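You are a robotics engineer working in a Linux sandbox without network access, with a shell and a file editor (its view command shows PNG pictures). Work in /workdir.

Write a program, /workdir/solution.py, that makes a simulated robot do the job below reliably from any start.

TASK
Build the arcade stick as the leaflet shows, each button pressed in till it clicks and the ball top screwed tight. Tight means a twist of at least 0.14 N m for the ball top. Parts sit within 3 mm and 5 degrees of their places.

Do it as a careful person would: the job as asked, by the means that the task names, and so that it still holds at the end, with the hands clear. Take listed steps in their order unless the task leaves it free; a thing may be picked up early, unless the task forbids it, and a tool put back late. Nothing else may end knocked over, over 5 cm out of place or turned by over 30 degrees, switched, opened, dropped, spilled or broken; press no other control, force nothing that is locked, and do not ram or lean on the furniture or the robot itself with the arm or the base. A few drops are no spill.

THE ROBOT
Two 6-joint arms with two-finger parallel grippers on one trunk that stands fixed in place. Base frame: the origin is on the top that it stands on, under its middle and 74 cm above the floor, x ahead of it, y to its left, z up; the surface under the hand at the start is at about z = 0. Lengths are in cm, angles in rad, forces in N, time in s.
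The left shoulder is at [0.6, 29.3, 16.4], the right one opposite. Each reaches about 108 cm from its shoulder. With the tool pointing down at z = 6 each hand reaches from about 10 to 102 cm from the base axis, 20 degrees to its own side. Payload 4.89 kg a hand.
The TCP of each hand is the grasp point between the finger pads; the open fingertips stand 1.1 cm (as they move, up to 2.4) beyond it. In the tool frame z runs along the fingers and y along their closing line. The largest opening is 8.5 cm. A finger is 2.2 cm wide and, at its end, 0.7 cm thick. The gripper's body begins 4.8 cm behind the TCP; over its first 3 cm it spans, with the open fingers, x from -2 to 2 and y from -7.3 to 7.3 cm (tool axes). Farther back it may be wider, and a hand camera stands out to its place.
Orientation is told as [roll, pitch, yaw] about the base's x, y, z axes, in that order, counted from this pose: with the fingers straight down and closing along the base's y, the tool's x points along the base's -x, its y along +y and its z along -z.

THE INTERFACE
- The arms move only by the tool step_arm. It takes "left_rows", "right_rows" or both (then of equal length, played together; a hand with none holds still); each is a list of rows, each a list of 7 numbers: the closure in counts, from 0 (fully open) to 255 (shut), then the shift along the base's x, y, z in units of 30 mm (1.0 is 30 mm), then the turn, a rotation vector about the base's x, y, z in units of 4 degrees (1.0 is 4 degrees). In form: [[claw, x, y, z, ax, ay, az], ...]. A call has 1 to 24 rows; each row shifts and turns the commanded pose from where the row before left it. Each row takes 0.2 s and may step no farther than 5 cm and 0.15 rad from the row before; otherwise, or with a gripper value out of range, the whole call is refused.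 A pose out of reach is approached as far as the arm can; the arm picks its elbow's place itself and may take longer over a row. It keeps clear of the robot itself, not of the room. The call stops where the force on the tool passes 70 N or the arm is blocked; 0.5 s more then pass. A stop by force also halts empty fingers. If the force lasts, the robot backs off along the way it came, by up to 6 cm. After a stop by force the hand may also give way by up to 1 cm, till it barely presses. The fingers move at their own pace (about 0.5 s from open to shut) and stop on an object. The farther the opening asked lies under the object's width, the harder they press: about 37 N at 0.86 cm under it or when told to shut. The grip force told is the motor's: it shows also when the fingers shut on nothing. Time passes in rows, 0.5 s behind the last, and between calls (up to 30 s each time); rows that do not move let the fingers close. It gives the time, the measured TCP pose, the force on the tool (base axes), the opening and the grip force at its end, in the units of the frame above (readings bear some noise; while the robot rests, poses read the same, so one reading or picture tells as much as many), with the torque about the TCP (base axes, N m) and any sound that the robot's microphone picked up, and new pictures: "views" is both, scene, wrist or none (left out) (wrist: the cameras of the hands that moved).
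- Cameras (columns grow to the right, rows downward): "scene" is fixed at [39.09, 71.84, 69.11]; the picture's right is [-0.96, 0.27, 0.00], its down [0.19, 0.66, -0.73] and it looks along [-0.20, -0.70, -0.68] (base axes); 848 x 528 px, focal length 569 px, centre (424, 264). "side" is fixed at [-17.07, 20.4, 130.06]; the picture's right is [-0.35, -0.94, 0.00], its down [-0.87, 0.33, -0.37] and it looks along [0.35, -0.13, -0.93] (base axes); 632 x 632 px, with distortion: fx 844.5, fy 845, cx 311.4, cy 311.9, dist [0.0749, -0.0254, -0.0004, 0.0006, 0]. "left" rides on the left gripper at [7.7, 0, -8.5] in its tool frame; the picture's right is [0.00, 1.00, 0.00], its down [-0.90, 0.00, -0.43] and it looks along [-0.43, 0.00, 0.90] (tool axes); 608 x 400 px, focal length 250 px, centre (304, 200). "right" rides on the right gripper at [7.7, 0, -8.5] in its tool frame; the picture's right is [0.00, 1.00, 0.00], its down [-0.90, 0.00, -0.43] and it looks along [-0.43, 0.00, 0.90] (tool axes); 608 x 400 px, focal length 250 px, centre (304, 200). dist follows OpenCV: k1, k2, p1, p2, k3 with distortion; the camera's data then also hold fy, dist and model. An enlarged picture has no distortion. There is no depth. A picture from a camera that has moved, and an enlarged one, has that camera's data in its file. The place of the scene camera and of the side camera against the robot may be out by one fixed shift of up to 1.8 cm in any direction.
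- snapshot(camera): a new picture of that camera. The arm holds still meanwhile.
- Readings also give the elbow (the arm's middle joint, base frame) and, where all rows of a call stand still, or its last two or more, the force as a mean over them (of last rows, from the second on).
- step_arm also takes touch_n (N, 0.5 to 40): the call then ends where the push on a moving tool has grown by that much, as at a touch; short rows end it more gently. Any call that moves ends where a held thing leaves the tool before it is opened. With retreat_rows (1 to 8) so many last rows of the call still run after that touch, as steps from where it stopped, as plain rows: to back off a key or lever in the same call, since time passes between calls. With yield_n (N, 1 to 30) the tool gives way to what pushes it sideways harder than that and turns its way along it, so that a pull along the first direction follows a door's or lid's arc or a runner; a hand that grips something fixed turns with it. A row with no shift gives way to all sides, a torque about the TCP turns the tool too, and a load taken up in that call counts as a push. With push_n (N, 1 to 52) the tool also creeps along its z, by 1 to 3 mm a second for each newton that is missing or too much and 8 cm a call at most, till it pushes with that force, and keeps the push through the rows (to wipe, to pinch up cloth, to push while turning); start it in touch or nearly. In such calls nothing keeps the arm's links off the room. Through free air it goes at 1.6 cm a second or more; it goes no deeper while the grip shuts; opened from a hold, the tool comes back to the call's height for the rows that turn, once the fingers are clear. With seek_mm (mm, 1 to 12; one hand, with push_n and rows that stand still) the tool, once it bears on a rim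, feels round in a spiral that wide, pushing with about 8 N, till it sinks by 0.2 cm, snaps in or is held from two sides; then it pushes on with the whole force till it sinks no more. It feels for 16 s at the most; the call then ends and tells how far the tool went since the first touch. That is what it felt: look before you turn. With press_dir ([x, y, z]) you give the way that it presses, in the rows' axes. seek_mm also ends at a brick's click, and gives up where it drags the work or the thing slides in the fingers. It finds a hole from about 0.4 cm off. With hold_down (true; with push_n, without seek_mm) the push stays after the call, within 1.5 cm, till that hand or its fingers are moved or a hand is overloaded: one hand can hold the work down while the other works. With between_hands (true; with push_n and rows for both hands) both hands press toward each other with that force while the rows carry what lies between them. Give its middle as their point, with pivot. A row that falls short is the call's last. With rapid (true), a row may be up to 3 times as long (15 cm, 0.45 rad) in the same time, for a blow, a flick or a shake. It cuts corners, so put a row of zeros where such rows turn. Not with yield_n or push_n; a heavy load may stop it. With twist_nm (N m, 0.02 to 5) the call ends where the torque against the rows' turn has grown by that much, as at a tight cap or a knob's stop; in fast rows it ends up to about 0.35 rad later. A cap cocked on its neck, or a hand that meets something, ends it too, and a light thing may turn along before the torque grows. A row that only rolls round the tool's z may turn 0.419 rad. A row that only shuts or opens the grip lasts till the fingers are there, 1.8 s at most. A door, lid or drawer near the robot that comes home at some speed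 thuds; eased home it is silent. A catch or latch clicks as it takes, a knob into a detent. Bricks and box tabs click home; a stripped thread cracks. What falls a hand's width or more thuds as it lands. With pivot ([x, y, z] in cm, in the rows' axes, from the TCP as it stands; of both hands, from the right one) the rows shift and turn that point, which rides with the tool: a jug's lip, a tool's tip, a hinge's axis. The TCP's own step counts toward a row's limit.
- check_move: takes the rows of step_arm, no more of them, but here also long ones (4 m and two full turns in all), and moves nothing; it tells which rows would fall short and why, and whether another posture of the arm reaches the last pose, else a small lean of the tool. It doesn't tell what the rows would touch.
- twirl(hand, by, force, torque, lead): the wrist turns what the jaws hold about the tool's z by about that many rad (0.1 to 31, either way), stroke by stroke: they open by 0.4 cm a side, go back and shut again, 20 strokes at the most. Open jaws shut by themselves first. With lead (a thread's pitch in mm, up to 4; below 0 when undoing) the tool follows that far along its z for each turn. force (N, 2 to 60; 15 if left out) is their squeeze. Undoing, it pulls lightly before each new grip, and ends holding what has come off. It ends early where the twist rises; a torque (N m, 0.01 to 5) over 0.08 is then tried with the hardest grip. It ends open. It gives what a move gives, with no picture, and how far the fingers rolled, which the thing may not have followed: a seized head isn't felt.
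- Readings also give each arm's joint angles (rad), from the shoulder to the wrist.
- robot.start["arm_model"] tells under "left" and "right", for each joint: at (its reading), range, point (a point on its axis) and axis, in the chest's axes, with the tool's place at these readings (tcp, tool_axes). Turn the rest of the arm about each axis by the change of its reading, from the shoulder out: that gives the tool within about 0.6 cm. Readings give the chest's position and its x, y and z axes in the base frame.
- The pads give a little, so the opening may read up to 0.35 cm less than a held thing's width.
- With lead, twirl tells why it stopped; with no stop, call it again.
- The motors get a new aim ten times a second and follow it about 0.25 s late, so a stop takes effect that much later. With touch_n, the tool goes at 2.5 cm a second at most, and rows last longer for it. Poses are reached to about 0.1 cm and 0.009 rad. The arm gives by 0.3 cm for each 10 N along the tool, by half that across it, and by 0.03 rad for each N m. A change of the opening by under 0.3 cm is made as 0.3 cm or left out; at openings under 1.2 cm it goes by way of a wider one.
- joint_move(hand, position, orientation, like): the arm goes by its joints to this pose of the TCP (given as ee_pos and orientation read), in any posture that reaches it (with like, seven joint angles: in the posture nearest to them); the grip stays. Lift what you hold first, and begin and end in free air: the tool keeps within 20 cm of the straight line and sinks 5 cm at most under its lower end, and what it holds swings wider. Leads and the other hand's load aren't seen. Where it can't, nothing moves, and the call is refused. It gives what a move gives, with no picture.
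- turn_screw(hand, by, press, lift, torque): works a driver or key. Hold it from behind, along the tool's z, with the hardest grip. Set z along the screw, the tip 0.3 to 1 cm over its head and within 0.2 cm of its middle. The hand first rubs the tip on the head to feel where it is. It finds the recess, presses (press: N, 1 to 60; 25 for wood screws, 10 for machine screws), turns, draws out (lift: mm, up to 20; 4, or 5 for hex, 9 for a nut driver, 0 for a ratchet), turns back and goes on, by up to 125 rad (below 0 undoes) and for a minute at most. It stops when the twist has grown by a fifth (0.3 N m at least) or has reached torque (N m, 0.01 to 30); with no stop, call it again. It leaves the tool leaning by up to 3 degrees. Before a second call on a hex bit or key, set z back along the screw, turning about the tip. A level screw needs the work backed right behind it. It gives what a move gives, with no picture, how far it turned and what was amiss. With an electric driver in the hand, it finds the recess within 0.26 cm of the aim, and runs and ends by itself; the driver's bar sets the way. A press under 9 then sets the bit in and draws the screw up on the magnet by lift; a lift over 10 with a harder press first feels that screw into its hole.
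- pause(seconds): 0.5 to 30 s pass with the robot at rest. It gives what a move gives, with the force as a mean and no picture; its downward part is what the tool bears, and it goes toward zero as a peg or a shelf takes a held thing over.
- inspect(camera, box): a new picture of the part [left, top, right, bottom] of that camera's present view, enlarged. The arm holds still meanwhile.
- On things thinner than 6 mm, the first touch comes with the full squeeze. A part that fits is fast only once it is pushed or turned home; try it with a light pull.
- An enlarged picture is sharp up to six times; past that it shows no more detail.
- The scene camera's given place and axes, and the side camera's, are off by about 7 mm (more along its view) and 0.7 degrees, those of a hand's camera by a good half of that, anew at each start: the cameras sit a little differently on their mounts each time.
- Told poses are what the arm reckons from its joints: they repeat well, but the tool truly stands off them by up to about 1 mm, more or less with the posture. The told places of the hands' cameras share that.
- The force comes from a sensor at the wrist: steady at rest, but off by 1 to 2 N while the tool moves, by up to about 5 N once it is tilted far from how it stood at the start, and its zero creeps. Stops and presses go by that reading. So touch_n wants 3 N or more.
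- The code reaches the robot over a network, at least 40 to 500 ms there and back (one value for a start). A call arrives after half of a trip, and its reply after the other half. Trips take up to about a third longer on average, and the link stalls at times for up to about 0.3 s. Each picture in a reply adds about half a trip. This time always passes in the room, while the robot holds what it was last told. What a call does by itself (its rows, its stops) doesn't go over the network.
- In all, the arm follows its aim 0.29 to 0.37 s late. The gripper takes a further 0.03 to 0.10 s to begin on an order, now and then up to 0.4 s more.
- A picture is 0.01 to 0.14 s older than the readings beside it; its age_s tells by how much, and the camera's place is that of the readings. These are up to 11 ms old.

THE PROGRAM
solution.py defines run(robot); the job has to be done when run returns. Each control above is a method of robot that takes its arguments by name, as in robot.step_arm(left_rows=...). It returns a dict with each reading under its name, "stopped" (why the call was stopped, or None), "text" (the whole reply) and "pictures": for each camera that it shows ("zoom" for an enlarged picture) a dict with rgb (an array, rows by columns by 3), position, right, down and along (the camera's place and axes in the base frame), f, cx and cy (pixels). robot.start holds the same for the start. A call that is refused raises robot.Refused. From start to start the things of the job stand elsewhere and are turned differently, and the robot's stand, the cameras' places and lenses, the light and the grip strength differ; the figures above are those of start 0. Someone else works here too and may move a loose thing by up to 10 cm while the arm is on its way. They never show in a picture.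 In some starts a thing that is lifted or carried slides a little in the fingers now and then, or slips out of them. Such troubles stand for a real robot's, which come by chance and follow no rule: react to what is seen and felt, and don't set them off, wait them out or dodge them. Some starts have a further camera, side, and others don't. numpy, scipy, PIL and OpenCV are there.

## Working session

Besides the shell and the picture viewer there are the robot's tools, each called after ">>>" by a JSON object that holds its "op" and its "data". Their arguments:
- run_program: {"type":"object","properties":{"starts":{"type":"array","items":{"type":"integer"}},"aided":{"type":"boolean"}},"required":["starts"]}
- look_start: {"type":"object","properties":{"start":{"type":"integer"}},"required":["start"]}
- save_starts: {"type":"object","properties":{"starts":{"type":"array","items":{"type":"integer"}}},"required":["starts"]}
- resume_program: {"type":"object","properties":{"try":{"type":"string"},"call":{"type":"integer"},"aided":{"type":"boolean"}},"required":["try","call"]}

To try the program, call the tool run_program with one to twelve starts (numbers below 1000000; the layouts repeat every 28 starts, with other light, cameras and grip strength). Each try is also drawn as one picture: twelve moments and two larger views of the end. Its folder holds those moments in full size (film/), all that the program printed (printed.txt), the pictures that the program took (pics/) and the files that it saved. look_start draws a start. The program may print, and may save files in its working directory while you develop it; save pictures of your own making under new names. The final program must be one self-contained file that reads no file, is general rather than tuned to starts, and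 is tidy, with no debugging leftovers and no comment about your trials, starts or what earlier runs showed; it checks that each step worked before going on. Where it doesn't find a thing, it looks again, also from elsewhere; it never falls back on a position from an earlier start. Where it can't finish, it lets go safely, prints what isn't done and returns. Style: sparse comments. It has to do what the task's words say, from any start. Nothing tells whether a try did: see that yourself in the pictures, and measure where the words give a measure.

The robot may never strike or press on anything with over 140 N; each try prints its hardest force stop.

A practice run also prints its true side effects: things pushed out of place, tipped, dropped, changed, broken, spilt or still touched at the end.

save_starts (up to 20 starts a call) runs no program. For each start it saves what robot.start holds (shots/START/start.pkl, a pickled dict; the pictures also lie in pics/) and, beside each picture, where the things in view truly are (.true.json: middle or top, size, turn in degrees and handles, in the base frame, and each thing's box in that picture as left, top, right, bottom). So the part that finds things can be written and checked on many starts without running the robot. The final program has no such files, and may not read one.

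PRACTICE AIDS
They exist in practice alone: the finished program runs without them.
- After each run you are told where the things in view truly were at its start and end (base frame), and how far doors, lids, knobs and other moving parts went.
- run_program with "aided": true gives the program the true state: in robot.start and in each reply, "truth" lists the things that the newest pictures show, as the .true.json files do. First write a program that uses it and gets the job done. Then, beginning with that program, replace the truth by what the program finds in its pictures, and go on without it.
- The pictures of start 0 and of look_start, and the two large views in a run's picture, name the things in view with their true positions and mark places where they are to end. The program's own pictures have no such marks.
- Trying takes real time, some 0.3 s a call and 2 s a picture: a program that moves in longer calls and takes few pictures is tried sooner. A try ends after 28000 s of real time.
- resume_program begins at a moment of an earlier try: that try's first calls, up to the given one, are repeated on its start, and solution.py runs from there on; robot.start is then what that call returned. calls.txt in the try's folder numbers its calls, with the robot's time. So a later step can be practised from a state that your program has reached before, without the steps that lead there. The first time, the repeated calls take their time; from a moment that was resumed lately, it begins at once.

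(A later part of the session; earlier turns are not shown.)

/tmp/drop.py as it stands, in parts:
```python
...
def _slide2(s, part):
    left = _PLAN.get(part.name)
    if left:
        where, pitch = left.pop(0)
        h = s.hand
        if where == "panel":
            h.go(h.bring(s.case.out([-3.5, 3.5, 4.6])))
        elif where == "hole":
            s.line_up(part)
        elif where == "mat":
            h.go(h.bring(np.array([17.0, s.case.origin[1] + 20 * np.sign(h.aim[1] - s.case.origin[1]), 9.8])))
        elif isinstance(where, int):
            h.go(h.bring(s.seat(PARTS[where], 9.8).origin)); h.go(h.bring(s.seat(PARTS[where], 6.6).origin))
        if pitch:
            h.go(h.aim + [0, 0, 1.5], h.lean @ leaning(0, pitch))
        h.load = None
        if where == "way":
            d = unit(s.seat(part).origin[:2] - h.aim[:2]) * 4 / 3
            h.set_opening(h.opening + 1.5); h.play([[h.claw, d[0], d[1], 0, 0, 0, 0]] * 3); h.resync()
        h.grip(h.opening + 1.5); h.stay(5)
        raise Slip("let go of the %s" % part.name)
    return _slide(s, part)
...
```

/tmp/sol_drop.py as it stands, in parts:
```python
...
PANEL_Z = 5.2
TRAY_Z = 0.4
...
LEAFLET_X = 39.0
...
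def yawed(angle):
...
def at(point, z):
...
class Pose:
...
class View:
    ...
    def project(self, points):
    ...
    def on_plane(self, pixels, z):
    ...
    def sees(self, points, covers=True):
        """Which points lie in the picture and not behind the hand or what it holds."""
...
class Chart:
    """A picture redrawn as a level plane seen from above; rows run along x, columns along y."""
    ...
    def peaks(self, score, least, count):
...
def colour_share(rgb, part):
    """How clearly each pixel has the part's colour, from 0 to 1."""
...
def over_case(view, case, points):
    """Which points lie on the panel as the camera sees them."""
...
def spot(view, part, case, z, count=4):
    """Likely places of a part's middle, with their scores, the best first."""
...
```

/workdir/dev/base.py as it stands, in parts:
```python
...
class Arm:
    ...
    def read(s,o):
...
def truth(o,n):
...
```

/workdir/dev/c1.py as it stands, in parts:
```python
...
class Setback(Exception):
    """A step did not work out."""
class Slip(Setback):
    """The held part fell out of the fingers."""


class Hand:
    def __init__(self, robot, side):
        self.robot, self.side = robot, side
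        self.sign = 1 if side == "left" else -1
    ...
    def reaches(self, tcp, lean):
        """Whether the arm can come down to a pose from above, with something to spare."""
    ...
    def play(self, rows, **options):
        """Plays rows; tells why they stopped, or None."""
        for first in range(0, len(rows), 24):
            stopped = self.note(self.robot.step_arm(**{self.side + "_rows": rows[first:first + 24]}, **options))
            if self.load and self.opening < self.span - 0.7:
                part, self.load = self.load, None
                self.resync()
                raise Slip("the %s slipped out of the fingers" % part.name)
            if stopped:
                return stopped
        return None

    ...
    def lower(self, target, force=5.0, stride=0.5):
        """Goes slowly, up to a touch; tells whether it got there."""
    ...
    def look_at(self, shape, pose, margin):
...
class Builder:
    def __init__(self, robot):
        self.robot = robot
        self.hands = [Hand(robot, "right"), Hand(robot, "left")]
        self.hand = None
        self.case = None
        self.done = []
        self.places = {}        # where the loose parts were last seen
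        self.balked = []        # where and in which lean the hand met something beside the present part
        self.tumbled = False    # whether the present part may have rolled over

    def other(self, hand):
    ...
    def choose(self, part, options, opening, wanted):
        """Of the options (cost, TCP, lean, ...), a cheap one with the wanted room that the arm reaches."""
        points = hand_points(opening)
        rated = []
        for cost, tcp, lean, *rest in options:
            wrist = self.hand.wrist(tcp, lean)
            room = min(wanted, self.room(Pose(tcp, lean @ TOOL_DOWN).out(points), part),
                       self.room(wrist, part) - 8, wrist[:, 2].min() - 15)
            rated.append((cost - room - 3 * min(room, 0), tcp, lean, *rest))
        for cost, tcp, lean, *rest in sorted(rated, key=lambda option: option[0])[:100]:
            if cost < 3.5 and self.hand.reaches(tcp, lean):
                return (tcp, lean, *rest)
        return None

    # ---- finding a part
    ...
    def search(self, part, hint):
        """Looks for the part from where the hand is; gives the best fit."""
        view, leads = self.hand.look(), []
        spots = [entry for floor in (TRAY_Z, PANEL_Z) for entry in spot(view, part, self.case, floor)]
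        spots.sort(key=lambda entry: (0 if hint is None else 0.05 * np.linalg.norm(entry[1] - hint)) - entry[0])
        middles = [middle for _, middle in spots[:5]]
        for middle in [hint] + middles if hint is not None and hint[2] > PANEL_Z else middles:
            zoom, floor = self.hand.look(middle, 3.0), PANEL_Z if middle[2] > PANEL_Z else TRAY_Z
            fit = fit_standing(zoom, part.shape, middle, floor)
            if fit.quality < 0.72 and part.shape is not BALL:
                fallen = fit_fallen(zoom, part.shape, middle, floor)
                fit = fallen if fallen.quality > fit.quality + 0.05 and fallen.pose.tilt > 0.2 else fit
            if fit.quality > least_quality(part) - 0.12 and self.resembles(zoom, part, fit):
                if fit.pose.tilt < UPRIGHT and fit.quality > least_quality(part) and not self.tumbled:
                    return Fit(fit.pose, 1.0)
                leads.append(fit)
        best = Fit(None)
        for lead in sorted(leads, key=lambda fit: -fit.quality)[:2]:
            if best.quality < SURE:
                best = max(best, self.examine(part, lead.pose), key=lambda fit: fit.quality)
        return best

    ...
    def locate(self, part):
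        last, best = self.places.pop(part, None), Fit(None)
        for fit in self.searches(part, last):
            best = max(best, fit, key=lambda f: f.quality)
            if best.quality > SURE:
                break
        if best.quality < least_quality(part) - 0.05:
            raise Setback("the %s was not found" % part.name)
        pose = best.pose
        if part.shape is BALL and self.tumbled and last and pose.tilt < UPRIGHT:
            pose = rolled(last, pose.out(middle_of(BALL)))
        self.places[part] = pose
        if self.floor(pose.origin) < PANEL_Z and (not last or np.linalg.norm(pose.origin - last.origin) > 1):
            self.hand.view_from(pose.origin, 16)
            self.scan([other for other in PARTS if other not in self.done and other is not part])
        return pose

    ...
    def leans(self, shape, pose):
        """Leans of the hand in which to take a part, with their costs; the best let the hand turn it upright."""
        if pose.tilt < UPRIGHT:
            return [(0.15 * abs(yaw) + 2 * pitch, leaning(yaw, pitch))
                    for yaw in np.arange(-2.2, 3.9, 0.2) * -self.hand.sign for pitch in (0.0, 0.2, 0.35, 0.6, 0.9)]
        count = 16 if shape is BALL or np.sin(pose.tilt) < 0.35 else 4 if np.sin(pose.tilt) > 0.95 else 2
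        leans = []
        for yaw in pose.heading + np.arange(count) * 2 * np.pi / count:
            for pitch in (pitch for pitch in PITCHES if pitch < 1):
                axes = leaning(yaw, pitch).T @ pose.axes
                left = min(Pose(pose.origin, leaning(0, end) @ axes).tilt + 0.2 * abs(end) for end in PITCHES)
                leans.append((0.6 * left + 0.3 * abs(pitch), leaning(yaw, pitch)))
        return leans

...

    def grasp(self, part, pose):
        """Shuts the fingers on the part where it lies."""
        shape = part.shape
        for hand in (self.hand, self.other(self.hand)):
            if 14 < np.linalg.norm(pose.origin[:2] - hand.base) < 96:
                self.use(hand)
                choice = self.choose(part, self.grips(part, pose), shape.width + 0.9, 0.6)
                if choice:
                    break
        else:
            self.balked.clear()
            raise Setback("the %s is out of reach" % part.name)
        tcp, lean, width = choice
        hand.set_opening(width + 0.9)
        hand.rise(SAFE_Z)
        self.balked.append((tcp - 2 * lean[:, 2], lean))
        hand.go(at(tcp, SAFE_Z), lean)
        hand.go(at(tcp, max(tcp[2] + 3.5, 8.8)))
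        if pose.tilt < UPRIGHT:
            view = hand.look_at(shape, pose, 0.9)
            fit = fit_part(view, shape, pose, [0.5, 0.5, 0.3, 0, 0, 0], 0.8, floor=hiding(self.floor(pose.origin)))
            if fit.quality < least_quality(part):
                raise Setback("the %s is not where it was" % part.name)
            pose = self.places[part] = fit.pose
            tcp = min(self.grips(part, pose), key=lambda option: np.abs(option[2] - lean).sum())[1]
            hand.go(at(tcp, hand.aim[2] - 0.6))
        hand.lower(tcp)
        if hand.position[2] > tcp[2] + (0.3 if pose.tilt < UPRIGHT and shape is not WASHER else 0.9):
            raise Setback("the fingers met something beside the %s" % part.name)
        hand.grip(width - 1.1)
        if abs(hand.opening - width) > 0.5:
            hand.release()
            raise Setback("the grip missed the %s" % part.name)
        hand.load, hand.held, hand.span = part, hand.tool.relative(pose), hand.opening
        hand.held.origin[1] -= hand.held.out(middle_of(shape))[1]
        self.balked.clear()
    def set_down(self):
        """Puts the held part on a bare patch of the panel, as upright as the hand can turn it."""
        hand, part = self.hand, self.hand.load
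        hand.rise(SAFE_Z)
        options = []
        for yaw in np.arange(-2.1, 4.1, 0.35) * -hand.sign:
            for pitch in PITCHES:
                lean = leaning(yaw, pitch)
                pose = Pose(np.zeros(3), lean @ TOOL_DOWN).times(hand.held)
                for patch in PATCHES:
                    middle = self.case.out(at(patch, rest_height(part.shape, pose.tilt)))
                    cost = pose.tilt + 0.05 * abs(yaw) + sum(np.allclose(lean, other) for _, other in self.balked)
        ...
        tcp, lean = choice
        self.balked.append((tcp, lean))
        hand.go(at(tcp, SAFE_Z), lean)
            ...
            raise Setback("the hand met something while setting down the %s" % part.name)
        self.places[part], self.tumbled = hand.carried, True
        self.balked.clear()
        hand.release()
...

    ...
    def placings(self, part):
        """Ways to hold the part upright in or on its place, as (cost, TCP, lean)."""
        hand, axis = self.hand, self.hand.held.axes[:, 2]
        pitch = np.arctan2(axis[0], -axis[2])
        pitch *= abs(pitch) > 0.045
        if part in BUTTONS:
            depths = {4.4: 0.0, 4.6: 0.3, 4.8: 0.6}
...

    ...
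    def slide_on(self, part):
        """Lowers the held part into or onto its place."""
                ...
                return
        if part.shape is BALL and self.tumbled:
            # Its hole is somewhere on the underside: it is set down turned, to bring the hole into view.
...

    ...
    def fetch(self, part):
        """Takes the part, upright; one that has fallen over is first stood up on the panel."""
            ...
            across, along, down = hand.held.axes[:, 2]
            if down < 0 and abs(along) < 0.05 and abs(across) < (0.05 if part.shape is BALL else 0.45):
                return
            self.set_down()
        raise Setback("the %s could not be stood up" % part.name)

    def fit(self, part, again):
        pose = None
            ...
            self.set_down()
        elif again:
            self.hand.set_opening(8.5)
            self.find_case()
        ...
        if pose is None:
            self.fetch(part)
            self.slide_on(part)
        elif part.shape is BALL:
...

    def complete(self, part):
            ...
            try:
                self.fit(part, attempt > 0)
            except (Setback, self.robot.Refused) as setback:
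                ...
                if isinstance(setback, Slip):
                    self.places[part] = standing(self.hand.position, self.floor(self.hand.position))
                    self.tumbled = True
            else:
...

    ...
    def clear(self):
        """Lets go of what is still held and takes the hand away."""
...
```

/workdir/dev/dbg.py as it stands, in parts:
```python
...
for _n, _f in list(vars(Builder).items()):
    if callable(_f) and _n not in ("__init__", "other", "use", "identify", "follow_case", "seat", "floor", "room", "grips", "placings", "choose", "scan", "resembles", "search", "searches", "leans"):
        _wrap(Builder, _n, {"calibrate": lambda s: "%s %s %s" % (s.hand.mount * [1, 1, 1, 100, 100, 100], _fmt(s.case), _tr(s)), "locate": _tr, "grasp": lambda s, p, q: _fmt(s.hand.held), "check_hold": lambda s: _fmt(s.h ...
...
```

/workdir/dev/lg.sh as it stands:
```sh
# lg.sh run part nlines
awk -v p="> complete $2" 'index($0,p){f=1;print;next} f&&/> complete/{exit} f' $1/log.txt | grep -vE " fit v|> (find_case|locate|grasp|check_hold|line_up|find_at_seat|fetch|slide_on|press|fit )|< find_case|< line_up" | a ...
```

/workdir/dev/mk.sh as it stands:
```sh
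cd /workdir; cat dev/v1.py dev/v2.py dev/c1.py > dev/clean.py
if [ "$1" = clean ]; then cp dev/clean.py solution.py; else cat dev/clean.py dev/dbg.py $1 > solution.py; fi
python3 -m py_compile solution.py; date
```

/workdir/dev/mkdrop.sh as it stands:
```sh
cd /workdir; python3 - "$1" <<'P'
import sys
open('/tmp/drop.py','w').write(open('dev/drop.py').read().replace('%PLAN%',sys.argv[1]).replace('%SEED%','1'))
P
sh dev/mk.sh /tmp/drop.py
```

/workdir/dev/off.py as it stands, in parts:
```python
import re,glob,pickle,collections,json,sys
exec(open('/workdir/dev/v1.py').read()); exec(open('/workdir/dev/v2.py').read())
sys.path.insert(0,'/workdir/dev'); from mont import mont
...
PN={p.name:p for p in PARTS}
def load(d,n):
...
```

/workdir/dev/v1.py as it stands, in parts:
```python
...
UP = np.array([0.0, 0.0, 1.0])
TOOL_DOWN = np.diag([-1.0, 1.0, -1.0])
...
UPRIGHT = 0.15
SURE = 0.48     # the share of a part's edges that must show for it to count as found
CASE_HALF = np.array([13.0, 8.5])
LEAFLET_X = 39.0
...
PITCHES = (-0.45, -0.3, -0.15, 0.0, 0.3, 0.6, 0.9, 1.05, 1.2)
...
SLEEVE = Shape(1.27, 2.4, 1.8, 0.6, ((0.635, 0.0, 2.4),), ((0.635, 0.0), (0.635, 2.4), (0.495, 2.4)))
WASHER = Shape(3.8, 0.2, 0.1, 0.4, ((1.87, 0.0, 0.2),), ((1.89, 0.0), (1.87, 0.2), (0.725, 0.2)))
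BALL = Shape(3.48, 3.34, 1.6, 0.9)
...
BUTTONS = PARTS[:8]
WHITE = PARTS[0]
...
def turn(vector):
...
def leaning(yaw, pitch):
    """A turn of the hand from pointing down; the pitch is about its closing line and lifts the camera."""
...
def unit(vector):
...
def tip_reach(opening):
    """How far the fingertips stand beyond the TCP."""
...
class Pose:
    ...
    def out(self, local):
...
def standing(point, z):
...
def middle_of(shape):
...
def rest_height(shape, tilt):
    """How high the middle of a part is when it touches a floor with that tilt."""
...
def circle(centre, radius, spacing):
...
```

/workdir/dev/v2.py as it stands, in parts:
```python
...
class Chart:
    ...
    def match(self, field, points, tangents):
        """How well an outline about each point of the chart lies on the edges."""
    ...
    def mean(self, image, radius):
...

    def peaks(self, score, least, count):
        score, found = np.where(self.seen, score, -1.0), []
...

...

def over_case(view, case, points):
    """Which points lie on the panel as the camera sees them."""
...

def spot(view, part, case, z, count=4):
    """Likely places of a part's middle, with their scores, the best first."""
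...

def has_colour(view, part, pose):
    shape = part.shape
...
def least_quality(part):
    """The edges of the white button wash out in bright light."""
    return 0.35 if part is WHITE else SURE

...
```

```bash
cd /workdir && W=150 sh dev/lg.sh runs/023_start58 "shaft" 900 | grep -E "SETB|< examine|< set_down|choose|touch|< grasp|> calib" | sed -n 1,30p; grep -n "fit_all_round" runs/023_start58/log.txt | sed -n '45,50p' | cut -c1-100; grep -A400 "let go of the shaft" runs/023_start58/log.txt | grep -m1 fit_all_round | cut -c1-80
```

```text
351 643 choose [28.76 41.01 4.17] rpy [0. 0. 0.] room 1.06 wrist z 28
356 650 {'touch_n': 5.0} [28.71, 41.06, 5.35] F [-0.2, -0.4, 1.9] w 2.09 g 0.0 ['touch']
356 650 SETBACK the fingers met something beside the shaft sleeve
365 660 choose [28.75 41.02 4.18] rpy [ 0. 0. -1.2] room 1.81 wrist z 28
370 669 {'touch_n': 5.0} [28.81, 41.06, 4.13] F [0.3, -0.1, 0.1] w 2.16 g 0.0 []
371 670 < grasp None P([-0.02 -0. 3.72] ax[-0.003, 0.002, -1.0] yaw110.9)
375 676 SETBACK let go of the shaft sleeve
394 706 < examine P([34.14 12.71 5.25] ax[0.776, 0.299, 0.556] yaw21.1) q0.26 n0 TRUE [26.0, 36.3, 1.0] tilt 90 z[0.2, 1.9] yaw 107.0
403 730 < examine P([34.55 36.81 0.08] ax[0.01, -0.997, 0.075] yaw-89.4) q0.30 n0 TRUE [26.0, 36.3, 1.0] tilt 90 z[0.2, 1.9] yaw 107.0
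421 765 < examine P([27.63 9.52 5.31] ax[-0.999, 0.003, 0.038] yaw179.8) q0.40 n0 TRUE [26.0, 36.3, 1.0] tilt 90 z[0.2, 1.9] yaw 107.0
430 788 < examine P([38.04 15.43 5.93] ax[-0.968, 0.002, -0.25] yaw-0.1) q0.37 n0 TRUE [26.0, 36.3, 1.0] tilt 90 z[0.2, 1.9] yaw 107.0
446 820 < examine P([40.35 16.18 2.48] ax[0.014, 0.998, 0.062] yaw89.2) q0.41 n0 TRUE [26.0, 36.3, 1.0] tilt 90 z[0.2, 1.9] yaw 107.0
455 842 < examine P([34.92 14.39 5.17] ax[0.317, -0.754, 0.576] yaw-67.2) q0.26 n0 TRUE [26.0, 36.3, 1.0] tilt 90 z[0.2, 1.9] yaw 107.0
471 875 < examine P([25.66 18.32 5.24] ax[-0.006, -1.0, 0.0] yaw-90.3) q0.39 n0 TRUE [26.0, 36.3, 1.0] tilt 90 z[0.2, 1.9] yaw 107.0
480 897 < examine P([27.61 8.88 6.24] ax[-1.0, 0.003, -0.014] yaw-0.2) q0.39 n0 TRUE [26.0, 36.3, 1.0] tilt 90 z[0.2, 1.9] yaw 107.0
496 928 < examine P([32.3 9.19 4.95] ax[-0.612, 0.467, 0.638] yaw142.6) q0.28 n0 TRUE [26.0, 36.3, 1.0] tilt 90 z[0.2, 1.9] yaw 107.0
505 951 < examine P([32.45 12.88 4.83] ax[-0.587, 0.503, 0.634] yaw139.4) q0.27 n0 TRUE [26.0, 36.3, 1.0] tilt 90 z[0.2, 1.9] yaw 107.0
521 984 < examine P([36.42 4.74 5.91] ax[0.949, -0.002, 0.316] yaw-0.1) q0.43 n0 TRUE [26.0, 36.3, 1.0] tilt 90 z[0.2, 1.9] yaw 107.0
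530 1006 < examine P([27.16 -4.28 6.01] ax[-0.997, 0.078, 0.013] yaw175.5) q0.44 n0 TRUE [26.0, 36.3, 1.0] tilt 90 z[0.2, 1.9] yaw 107.0
546 1037 < examine P([34.28 11.35 5.36] ax[0.397, -0.124, 0.909] yaw-17.4) q0.22 n0 TRUE [26.0, 36.3, 1.0] tilt 90 z[0.2, 1.9] yaw 107.0
555 1060 < examine P([38.73 -7.49 4.91] ax[0.009, 0.971, 0.237] yaw89.4) q0.55 n0 TRUE [26.0, 36.3, 1.0] tilt 90 z[0.2, 1.9] yaw 107.0
556 1060 choose [38.75 -5.74 7.23] rpy [ 0. 0. -1.58] room -0.47 wrist z 31
561 1079 {'touch_n': 5.0} [38.88, -5.72, 7.62] F [-0.4, -0.5, 2.0] w 2.11 g 0.1 ['touch']
563 1081 SETBACK the grip missed the shaft sleeve
583 1109 < examine P([ 26.78 -10.21 1.59] ax[-0.011, 0.99, 0.139] yaw90.6) q0.36 n0 TRUE [26.0, 36.3, 1.0] tilt 90 z[0.2, 1.9] yaw 107.0
592 1132 < examine P([27.64 6.96 5.2 ] ax[-0.844, 0.005, 0.536] yaw179.7) q0.28 n0 TRUE [26.0, 36.3, 1.0] tilt 90 z[0.2, 1.9] yaw 107.0
610 1167 < examine P([31.52 12.68 5.36] ax[0.342, -0.124, 0.931] yaw-19.9) q0.20 n0 TRUE [26.0, 36.3, 1.0] tilt 90 z[0.2, 1.9] yaw 107.0
619 1190 < examine P([34.28 11.4 5.37] ax[0.396, -0.12, 0.91] yaw-16.9) q0.21 n0 TRUE [26.0, 36.3, 1.0] tilt 90 z[0.2, 1.9] yaw 107.0
635 1222 < examine P([ 32.95 -24.56 0.89] ax[-0.001, -0.825, 0.566] yaw-90.0) q0.25 n0 TRUE [26.0, 36.3, 1.0] tilt 90 z[0.2, 1.9] yaw 107.0
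644 1245 < examine P([27.63 7.54 5.66] ax[-1.0, 0.001, 0.03] yaw179.9) q0.42 n0 TRUE [26.0, 36.3, 1.0] tilt 90 z[0.2, 1.9] yaw 107.0
427:322  597       fit (v138, v139, v140, v141) fit_all_round P([28.41 -1.16  5.39] ax[0.016, -0.003
515:394  706       fit (v162, v163, v164, v165) fit_all_round P([34.47 13.26  5.58] ax[-0.347, 0.731
516:394  706       fit (v162, v163, v164, v165) fit_all_round P([35.48 14.51  5.07] ax[0.017, -0.819
517:394  706       fit (v162, v163, v164, v165) fit_all_round P([34.14 12.71  5.25] ax[0.776, 0.299,
518:394  706       fit (v162, v163, v164, v165) fit_all_round P([32.92 14.5   5.89] ax[0.002, 0.783,
519:394  706       fit (v162, v163, v164, v165) fit_all_round P([35.56 15.2   5.67] ax[-0.822, -0.39
394  706       fit (v162, v163, v164, v165) fit_all_round P([34.47 13.26  5.58] 
```

```bash
cd /workdir && cat > /tmp/t.py <<'P'
exec(open('dev/off.py').read())
d='runs/023_start58'
L=open(d+'/log.txt').read().split('\n'); i=[k for k,l in enumerate(L) if 'let go of the shaft' in l][0]
for l in L[i:i+40]:
    if 'fit v' in l and 'fallen' in l or '> ' in l: print(l[:130])
for n in range(150,162):
    v=load(d,n)
    if abs(v.f-250)<15:
        t=v.truth['arcade stick case']; case=Pose(at(t['centre'],5.2),yawed(np.radians(t['yaw'])))
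        print(n,v.eye,[(round(s,2),p) for s,p in spot(v,PN['shaft sleeve'],case,TRAY_Z)])
P
python3 /tmp/t.py; cd runs/023_start58; python3 ../../dev/mont.py /workdir/view/m.png 3 0.8 v154.png v155.png v156.png
```

```text
375  676  > fit shaft sleeve
375  676   > find_case
378  682   > find_at_seat shaft sleeve
379  682   > fetch shaft sleeve
379  682    > locate shaft sleeve
382  685      fit v157 fit_fallen P([35.23 34.22  1.16] ax[0.107, 0.982, -0.153] yaw-96.4) q0.55 n214
383  685      fit v158 fit_fallen P([35.29 31.72  0.92] ax[0.063, 0.996, -0.065] yaw-96.5) q0.45 n275
384  685      fit v159 fit_fallen P([27.31 18.4   1.02] ax[-0.99, -0.142, 0.004] yaw106.7) q0.49 n275
385  685      fit v160 fit_fallen P([30.83 14.6   5.78] ax[-0.419, 0.587, 0.693] yaw141.4) q0.35 n273
386  685      fit v161 fit_fallen P([34.47 13.26  5.58] ax[-0.347, 0.731, 0.588] yaw108.9) q0.57 n258
386  685     > examine shaft sleeve
394  706       fit v162 fit_fallen P([35.42 14.51  5.07] ax[-0.025, -0.822, 0.569] yaw-113.3) q0.41 n268
394  706       fit v163 fit_fallen P([33.79 12.86  5.54] ax[0.819, 0.419, 0.393] yaw42.9) q0.34 n195
394  706       fit v164 fit_fallen P([32.92 14.5   5.89] ax[0.002, 0.783, 0.622] yaw89.8) q0.48 n245
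394  706       fit v165 fit_fallen P([35.56 15.2   5.67] ax[-0.822, -0.396, 0.409] yaw-145.8) q0.32 n275
394  706     > examine shaft sleeve
403  730       fit v166 fit_fallen P([37.35 36.33  1.04] ax[-0.973, 0.128, -0.194] yaw-9.4) q0.36 n275
403  730       fit v167 fit_fallen P([35.66 35.66  0.74] ax[-0.54, 0.021, 0.841] yaw173.8) q0.50 n256
403  730       fit v168 fit_fallen P([37.8  36.1   1.13] ax[-0.995, 0.009, -0.099] yaw9.2) q0.49 n275
403  730       fit v169 fit_fallen P([34.57 34.37  0.26] ax[-0.018, 0.996, -0.092] yaw-100.6) q0.48 n213
151 [22.34 36.52 24.7 ] [(0.97, array([28.96, 41.13,  2.08])), (0.94, array([25.46, 19.13,  2.08])), (0.65, array([34.09, 32.26,  2.08])), (0.64, array([34.21, 35.13,  2.08]))]
154 [27.32  5.52 34.71] [(0.89, array([26.06, 30.5 ,  2.08])), (0.79, array([ 34.06, -26.25,   2.08])), (0.76, array([ 27.68, -26.25,   2.08])), (0.73, array([ 34.43, -16.38,   2.08]))]
156 [22.35 36.54 24.66] [(0.95, array([25.45, 19.13,  2.08])), (0.67, array([34.08, 32.26,  2.08])), (0.66, array([34.2 , 35.38,  2.08])), (0.59, array([25.45, 16.26,  2.08]))]
```

View /workdir/view/m.png

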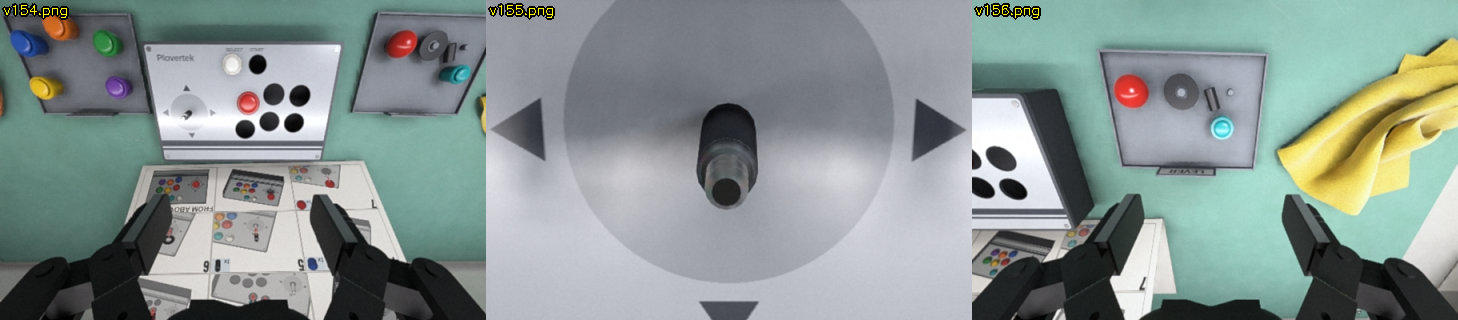

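```bash
cd /workdir && cat > /tmp/t.py <<'P'
exec(open('dev/off.py').read())
def bars(chart,colour):
    best=np.full(colour.shape,-1,np.float32)
    g=np.mgrid[-16:17,-16:17]/chart.density
    for angle in np.arange(8)*np.pi/8:
        along,across=np.abs(np.tensordot(yawed(angle)[:2,:2],g,1))
        box=np.maximum(along-1.2,across-0.63)
        core,rim=box<-0.1,(box>0.3)&(box<0.7)
        best=np.maximum(best,cv2.filter2D(colour.astype(np.float32),-1,(core/core.sum()-K*rim/rim.sum()).astype(np.float32)))
    return best
def spot2(view,part,case,z,count=8):
    shape=part.shape
    chart = Chart(view, z + 0.9, 8)
    chart.seen &= (over_case(view, case, chart.points) == (z >= PANEL_Z)) & (chart.points[..., 0] < LEAFLET_X + 1)
    colour = colour_share(chart.rgb, part)
    light = chart.rgb.max(2)
    ratio = (light + 8.0) / (cv2.medianBlur(light, M) + 8.0)
    colour = colour * np.clip((0.85 - ratio) / 0.35, 0, 1)
    return chart.peaks(bars(chart,colour),0.15,count)
items=[]
for d in sorted(glob.glob('runs/02[23]_*'))+sorted(glob.glob('runs/019_*')):
    seen=collections.Counter()
    for f in sorted(glob.glob(d+'/v*.pkl')):
        p=pickle.load(open(f,'rb'))
        if p['f']>280 or 'shaft sleeve' not in p['truth']: continue
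        v=load(d,int(f.split('/v')[-1][:-4])); t=v.truth['shaft sleeve']; c=np.array(t['centre'])
        if c[2]>3 or v.eye[2]>30 or np.linalg.norm((v.eye-c)[:2])>14 or not v.sees(c[None])[0]: continue
        key=(t['tilt']>30,tuple(np.round(c))); seen[key]+=1
        if seen[key]>2: continue
        items.append((d,v,c,t['tilt']))
print(len(items),sum(i[3]>30 for i in items))
part=PN['shaft sleeve']
def ev(fn):
    R={0:[],1:[]}
    for d,v,c,tilt in items:
        t=v.truth['arcade stick case']; case=Pose(at(t['centre'],5.2),yawed(np.radians(t['yaw'])))
        sp=fn(v,part,case,TRAY_Z,8)
        r=[k for k,(s,p) in enumerate(sp) if np.linalg.norm((v.on_plane(v.project(p),c[2])-c)[:2])<1.0]
        R[int(tilt>30)].append(r[0] if r else 9)
    print(' up',''.join(map(str,R[0])),' lying',''.join(map(str,R[1])))
ev(spot)
for M in (41,81):
  for K in (1,1.5,2): print(M,K,end=''); ev(spot2)
P
python3 /tmp/t.py
```

```text
58 16
 up 000000000000000000101100100000011001010001  lying 2212221296111322
41 1 up 000000000000000000011100002000414300020001  lying 2130001234001100
41 1.5 up 000000000000000000010100001000113200010101  lying 0010000112000000
41 2 up 000000000000000000010100000000111200010100  lying 0010000011000000
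81 1 up 001100001100000000000001011000629400010000  lying 1010110243000000
81 1.5 up 000000000000000000000000010000103100000000  lying 0000000112000000
81 2 up 000000000000000000000000000000100000000100  lying 0000000102000000
```

```bash
cd /workdir && python3 - <<'P'
def sub(path, old, new):
    s=open(path).read(); assert s.count(old)==1, (path, old[:60], s.count(old)); open(path,'w').write(s.replace(old,new))
c='dev/c1.py'
sub(c,'''    """The held part fell out of the fingers."""
''','''    """The held part fell out of the fingers."""

    def __init__(self, part):
        super().__init__("the %s slipped out of the fingers" % part.name)
        self.part = part
''')
sub(c,'raise Slip("the %s slipped out of the fingers" % part.name)','raise Slip(part)')
sub(c,'''        self.tumbled = False    # whether the present part may have rolled over''','''        self.tumbled = set()    # the parts that may have rolled over''')
sub(c,'and not self.tumbled:','and part not in self.tumbled:')
sub(c,'if part.shape is BALL and self.tumbled and last and','if part.shape is BALL and part in self.tumbled and last and')
sub(c,'''        self.places[part], self.tumbled = hand.carried, True
''','''        self.places[part] = hand.carried
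        self.tumbled.add(part)
''')
sub(c,'if part.shape is BALL and self.tumbled:','if part.shape is BALL and part in self.tumbled:')
sub(c,'''        self.tumbled = False
        self.balked.clear()''','''        self.balked.clear()''')
sub(c,'''                    self.places[part] = standing(self.hand.position, self.floor(self.hand.position))
                    self.tumbled = True''','''                    self.places[setback.part] = standing(self.hand.position, self.floor(self.hand.position))
                    self.tumbled.add(setback.part)''')
sub(c,'self.fit(part, attempt > 0)','self.fit(part, attempt)')
sub(c,'def fit(self, part, again):','def fit(self, part, attempt):')
sub(c,'        elif again:\n','        elif attempt > 0:\n')
sub(c,'''            self.fetch(part)
            self.slide_on(part)''','''            if attempt > 2:
                self.make_room(part)
            self.fetch(part)
            self.slide_on(part)''')
sub(c,'''            if down < 0 and abs(along) < 0.05 and abs(across) < (0.05 if part.shape is BALL else 0.45):
                return
            self.set_down()
        raise Setback("the %s could not be stood up" % part.name)
''','''            upright = down < 0 and abs(along) < 0.05 and abs(across) < (0.05 if part.shape is BALL else 0.45)
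            if upright or part.shape is WASHER:
                return
            self.set_down()
        raise Setback("the %s could not be stood up" % part.name)

    def make_room(self, part):
        """Puts a loose part that lies right beside this one on the panel."""
        middles = {other: pose.out(middle_of(other.shape))[:2] for other, pose in self.places.items()}
        for other in middles if part in middles else ():
            gap = np.linalg.norm(middles[other] - middles[part]) - (other.shape.width + part.shape.width) / 2
            if other is not part and other.shape is not WASHER and gap < 1.2:
                self.fetch(other)
                return self.set_down()
''')
sub(c,'''            rated.append((cost - room - 3 * min(room, 0), tcp, lean, *rest))
        for cost, tcp, lean, *rest in sorted(rated, key=lambda option: option[0])[:100]:
            if cost < 3.5 and self.hand.reaches(tcp, lean):
                return (tcp, lean, *rest)
        return None
''','''            if room > -0.6:
                rated.append((cost - room - 3 * min(room, 0), tcp, lean, *rest))
        rated.sort(key=lambda option: option[0])
        return next((option[1:] for option in rated[:100] if self.hand.reaches(*option[1:3])), None)
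''')
sub(c,'''            if best.quality < SURE:''','''            if best.quality < sure_quality(part):''')
sub(c,'''            if best.quality > SURE:''','''            if best.quality > sure_quality(part):''')
s=open(c).read()
a=s.index('        count = 16 if shape is BALL or'); b=s.index('    def grasp(self')
s=s[:a]+'''        sine = np.sin(pose.tilt)
        count = 16 if shape in (BALL, WASHER) or sine < 0.35 else 4 if sine > 0.95 else 2
        leans = []
        for yaw in pose.heading + np.arange(count) * 2 * np.pi / count:
            for pitch in (pitch for pitch in PITCHES if pitch < 1):
                axes = leaning(yaw, pitch).T @ pose.axes
                left = min(Pose(pose.origin, leaning(0, end) @ axes).tilt + 0.2 * abs(end) for end in PITCHES)
                leans.append(((3.0 if shape is WASHER else 0.6) * left + 0.3 * abs(pitch), leaning(yaw, pitch)))
        return leans

    def pinches(self, part, pose):
        """Where the part can be pinched, as (cost, lean, point, width)."""
        shape, axis, middle = part.shape, pose.axes[:, 2], pose.out(middle_of(part.shape))
        for cost, lean in self.leans(shape, pose):
            along = abs(lean[:, 1] @ axis)
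            if shape is BALL:
                yield cost, lean, middle, shape.width
            elif along > 0.7:
                yield cost, lean, middle, shape.height
            else:
                yield cost, lean, pose.out(shape.pinch * UP) - along * shape.width / 2 * UP, shape.width
                if part in BUTTONS and abs(lean[:, 2] @ axis) < 0.2:
                    yield cost + 0.6, lean, pose.out(0.7 * UP), 2 * shape.drums[0][0]

    def grips(self, part, pose):
        """Ways to take the part, as (cost, TCP, lean, width, whether the fingertips come down on the floor)."""
        shape, middle = part.shape, pose.out(middle_of(part.shape))
        floor = middle[2] - rest_height(shape, pose.tilt)
        floor = min(floor, self.floor(middle)) if floor > self.floor(middle) + 0.6 or pose.tilt > UPRIGHT else floor
        options = []
        for cost, lean, point, width in self.pinches(part, pose):
            sine, cosine, height = abs(lean[2, 0]), lean[2, 2], point[2] - floor
            if PAD_BACK * cosine > height + 0.07:
                continue
            # Near the floor the pinch moves to the pads' low corner.
            lack = max(0.0, shape.bite * cosine + FINGER_HALF * sine - height)
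            aside = min(1.0, lack / max(sine, 1e-6))
            bite = shape.bite - (lack - aside * sine) / cosine
            tcp = point + lean @ [aside * np.sign(lean[2, 0]), 0, tip_reach(width) - bite]
            cost += sum(0.8 * (lean[:, 1] @ other[:, 1]) ** 4 / (1 + 0.5 * np.sum((tcp - place)[:2] ** 2))
                        for place, other in self.balked)
            options.append((cost, tcp, lean, width, lack > 0))
        return options

'''+s[b:]
open(c,'w').write(s)
sub(c,'if 14 < np.linalg.norm(pose.origin[:2] - hand.base) < 96:','if np.linalg.norm(pose.origin[:2] - hand.base) < 96:')
sub(c,'''            self.balked.clear()
            raise Setback("the %s is out of reach" % part.name)
        tcp, lean, width = choice''','''            raise Setback("the %s is out of reach" % part.name)
        tcp, lean, width, grounded = choice''')
sub(c,'self.balked.append((tcp - 2 * lean[:, 2], lean))','self.balked.append((tcp, lean))')
sub(c,'''        if pose.tilt < UPRIGHT:
            view = hand.look_at(shape, pose, 0.9)''','''        if pose.tilt < UPRIGHT and not grounded:
            view = hand.look_at(shape, pose, 0.9)''')
sub(c,'''        hand.lower(tcp)
        if hand.position[2] > tcp[2] + (0.3 if pose.tilt < UPRIGHT and shape is not WASHER else 0.9):''','''        hand.lower(tcp - 0.4 * grounded * UP)
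        if hand.position[2] > tcp[2] + (0.9 if pose.tilt > UPRIGHT or grounded else 0.3):''')
sub(c,'''        hand, axis = self.hand, self.hand.held.axes[:, 2]
        pitch = np.arctan2(axis[0], -axis[2])
        pitch *= abs(pitch) > 0.045
''','''        hand, axis = self.hand, TOOL_DOWN @ self.hand.held.axes[:, 2]
        tilt = np.arccos(min(1.0, axis[2]))
        righting = turn(unit(np.cross(axis, UP)) * tilt * (tilt > 0.045))
''')
sub(c,'''            lean = leaning(yaw, pitch)
            options += [(cost + 0.1''','''            lean = yawed(yaw) @ righting
            options += [(cost + 0.1''')
v='dev/v1.py'
sub(v,"SURE = 0.48     # the share of a part's edges that must show for it to count as found\n","FINGER_HALF = 1.1\nPAD_BACK = 0.25     # the pads end this far behind the fingertips\n")
w='dev/v2.py'
sub(w,'''    """The edges of the white button wash out in bright light."""
    return 0.35 if part is WHITE else SURE''','''    """The share of a part's edges that must show; those of the white one wash out in bright light."""
    return 0.35 if part is WHITE else 0.48


def sure_quality(part):
    """The share that ends a search; a part without a hue is more easily mistaken."""
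    return 0.6 if part.hue is None else 0.48''')
sub(w,'''    def peaks(self''','''    def bar(self, image, length, width):
        """How well a bar of that size, turned any way, stands out from what is right around it."""
        scores = []
        for angle in np.arange(8) * np.pi / 8:
            along, across = np.abs(np.tensordot(yawed(angle)[:2, :2], np.mgrid[-16:17, -16:17] / self.density, 1))
            outside = np.maximum(along - length / 2, across - width / 2)
            core, rim = outside < -0.1, np.abs(outside - 0.5) < 0.2
            scores.append(cv2.filter2D(image, -1, core / core.sum() - 2 * rim / rim.sum()))
        return np.max(scores, axis=0)

    def peaks(self''')
s=open(w).read()
a=s.index('def spot('); b=s.index('def has_colour')
s=s[:a]+'''def spot(view, part, case, z):
    """Likely places of a part's middle, with their scores, the best first."""
    shape, radius = part.shape, part.shape.width / 2
    chart = Chart(view, z + {WASHER: 1.2, SLEEVE: 0.9}.get(shape, 0.7 * shape.height), 8)
    chart.seen &= (over_case(view, case, chart.points) == (z >= PANEL_Z)) & (chart.points[..., 0] < LEAFLET_X + 1)
    colour = colour_share(chart.rgb, part)
    if shape is SLEEVE:
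        dark = np.clip((0.85 - relative_light(chart.rgb.max(2), 81)) / 0.35, 0, 1)
        return chart.peaks(chart.bar(colour * dark, shape.height, shape.width), 0.15)
    colour = colour * chart.seen
    if shape is WASHER:
        field = chart.field(0.8)
        outer, inner = (chart.match(field, *circle((0, 0, 0), r, 0.1)) for r in (radius, 0.7))
        return chart.peaks((0.7 * outer + 0.3 * inner) * chart.mean(colour, radius), 0.15)
    if part is WHITE:
        colour = colour * np.clip((relative_light(chart.rgb.min(2), 61) - 1.05) / 0.3, 0, 1)
    core, near, far = (chart.mean(colour, r) for r in (0.8 * radius, radius + 1, radius + 2))
    around = (far * (radius + 2) ** 2 - near * (radius + 1) ** 2) / (2 * radius + 3)
    return chart.peaks(core - 2 * around + 0.2 * near, 0.2)


'''+s[b:]
s=s.replace('''def over_case(''','''def relative_light(image, size):
    return (image + 8.0) / (cv2.medianBlur(image, size) + 8.0)


def over_case(''').replace('def peaks(self, score, least, count):','def peaks(self, score, least, count=4):')
open(w,'w').write(s)
sub('dev/drop.py','raise Slip("let go of the %s" % part.name)','raise Slip(part)')
sub('dev/dbg.py','"searches", "leans")','"searches", "leans", "pinches")')
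P
grep -n "floor = " dev/c1.py
```

```text
341:            zoom, floor = self.hand.look(middle, 3.0), PANEL_Z if middle[2] > PANEL_Z else TRAY_Z
432:        floor = middle[2] - rest_height(shape, pose.tilt)
433:        floor = min(floor, self.floor(middle)) if floor > self.floor(middle) + 0.6 or pose.tilt > UPRIGHT else floor
```

```bash
cd /workdir && python3 - <<'P'
def sub(path, old, new):
    s=open(path).read(); assert s.count(old)==1, (path, old[:60], s.count(old)); open(path,'w').write(s.replace(old,new))
c='dev/c1.py'
sub(c,'''        floor = middle[2] - rest_height(shape, pose.tilt)
        floor = min(floor, self.floor(middle)) if floor > self.floor(middle) + 0.6 or pose.tilt > UPRIGHT else floor
''','''        floor, underside = self.floor(middle), middle[2] - rest_height(shape, pose.tilt)
        floor = underside if abs(underside - floor) < 0.7 else floor
''')
sub(c,'height + 0.07:','height + 0.1:')
P
sh dev/mkdrop.sh '{"shaft sleeve":[("here",0.2)],"dust washer":[("here",0.3)]}'
```

```text
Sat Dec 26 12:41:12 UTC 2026
```

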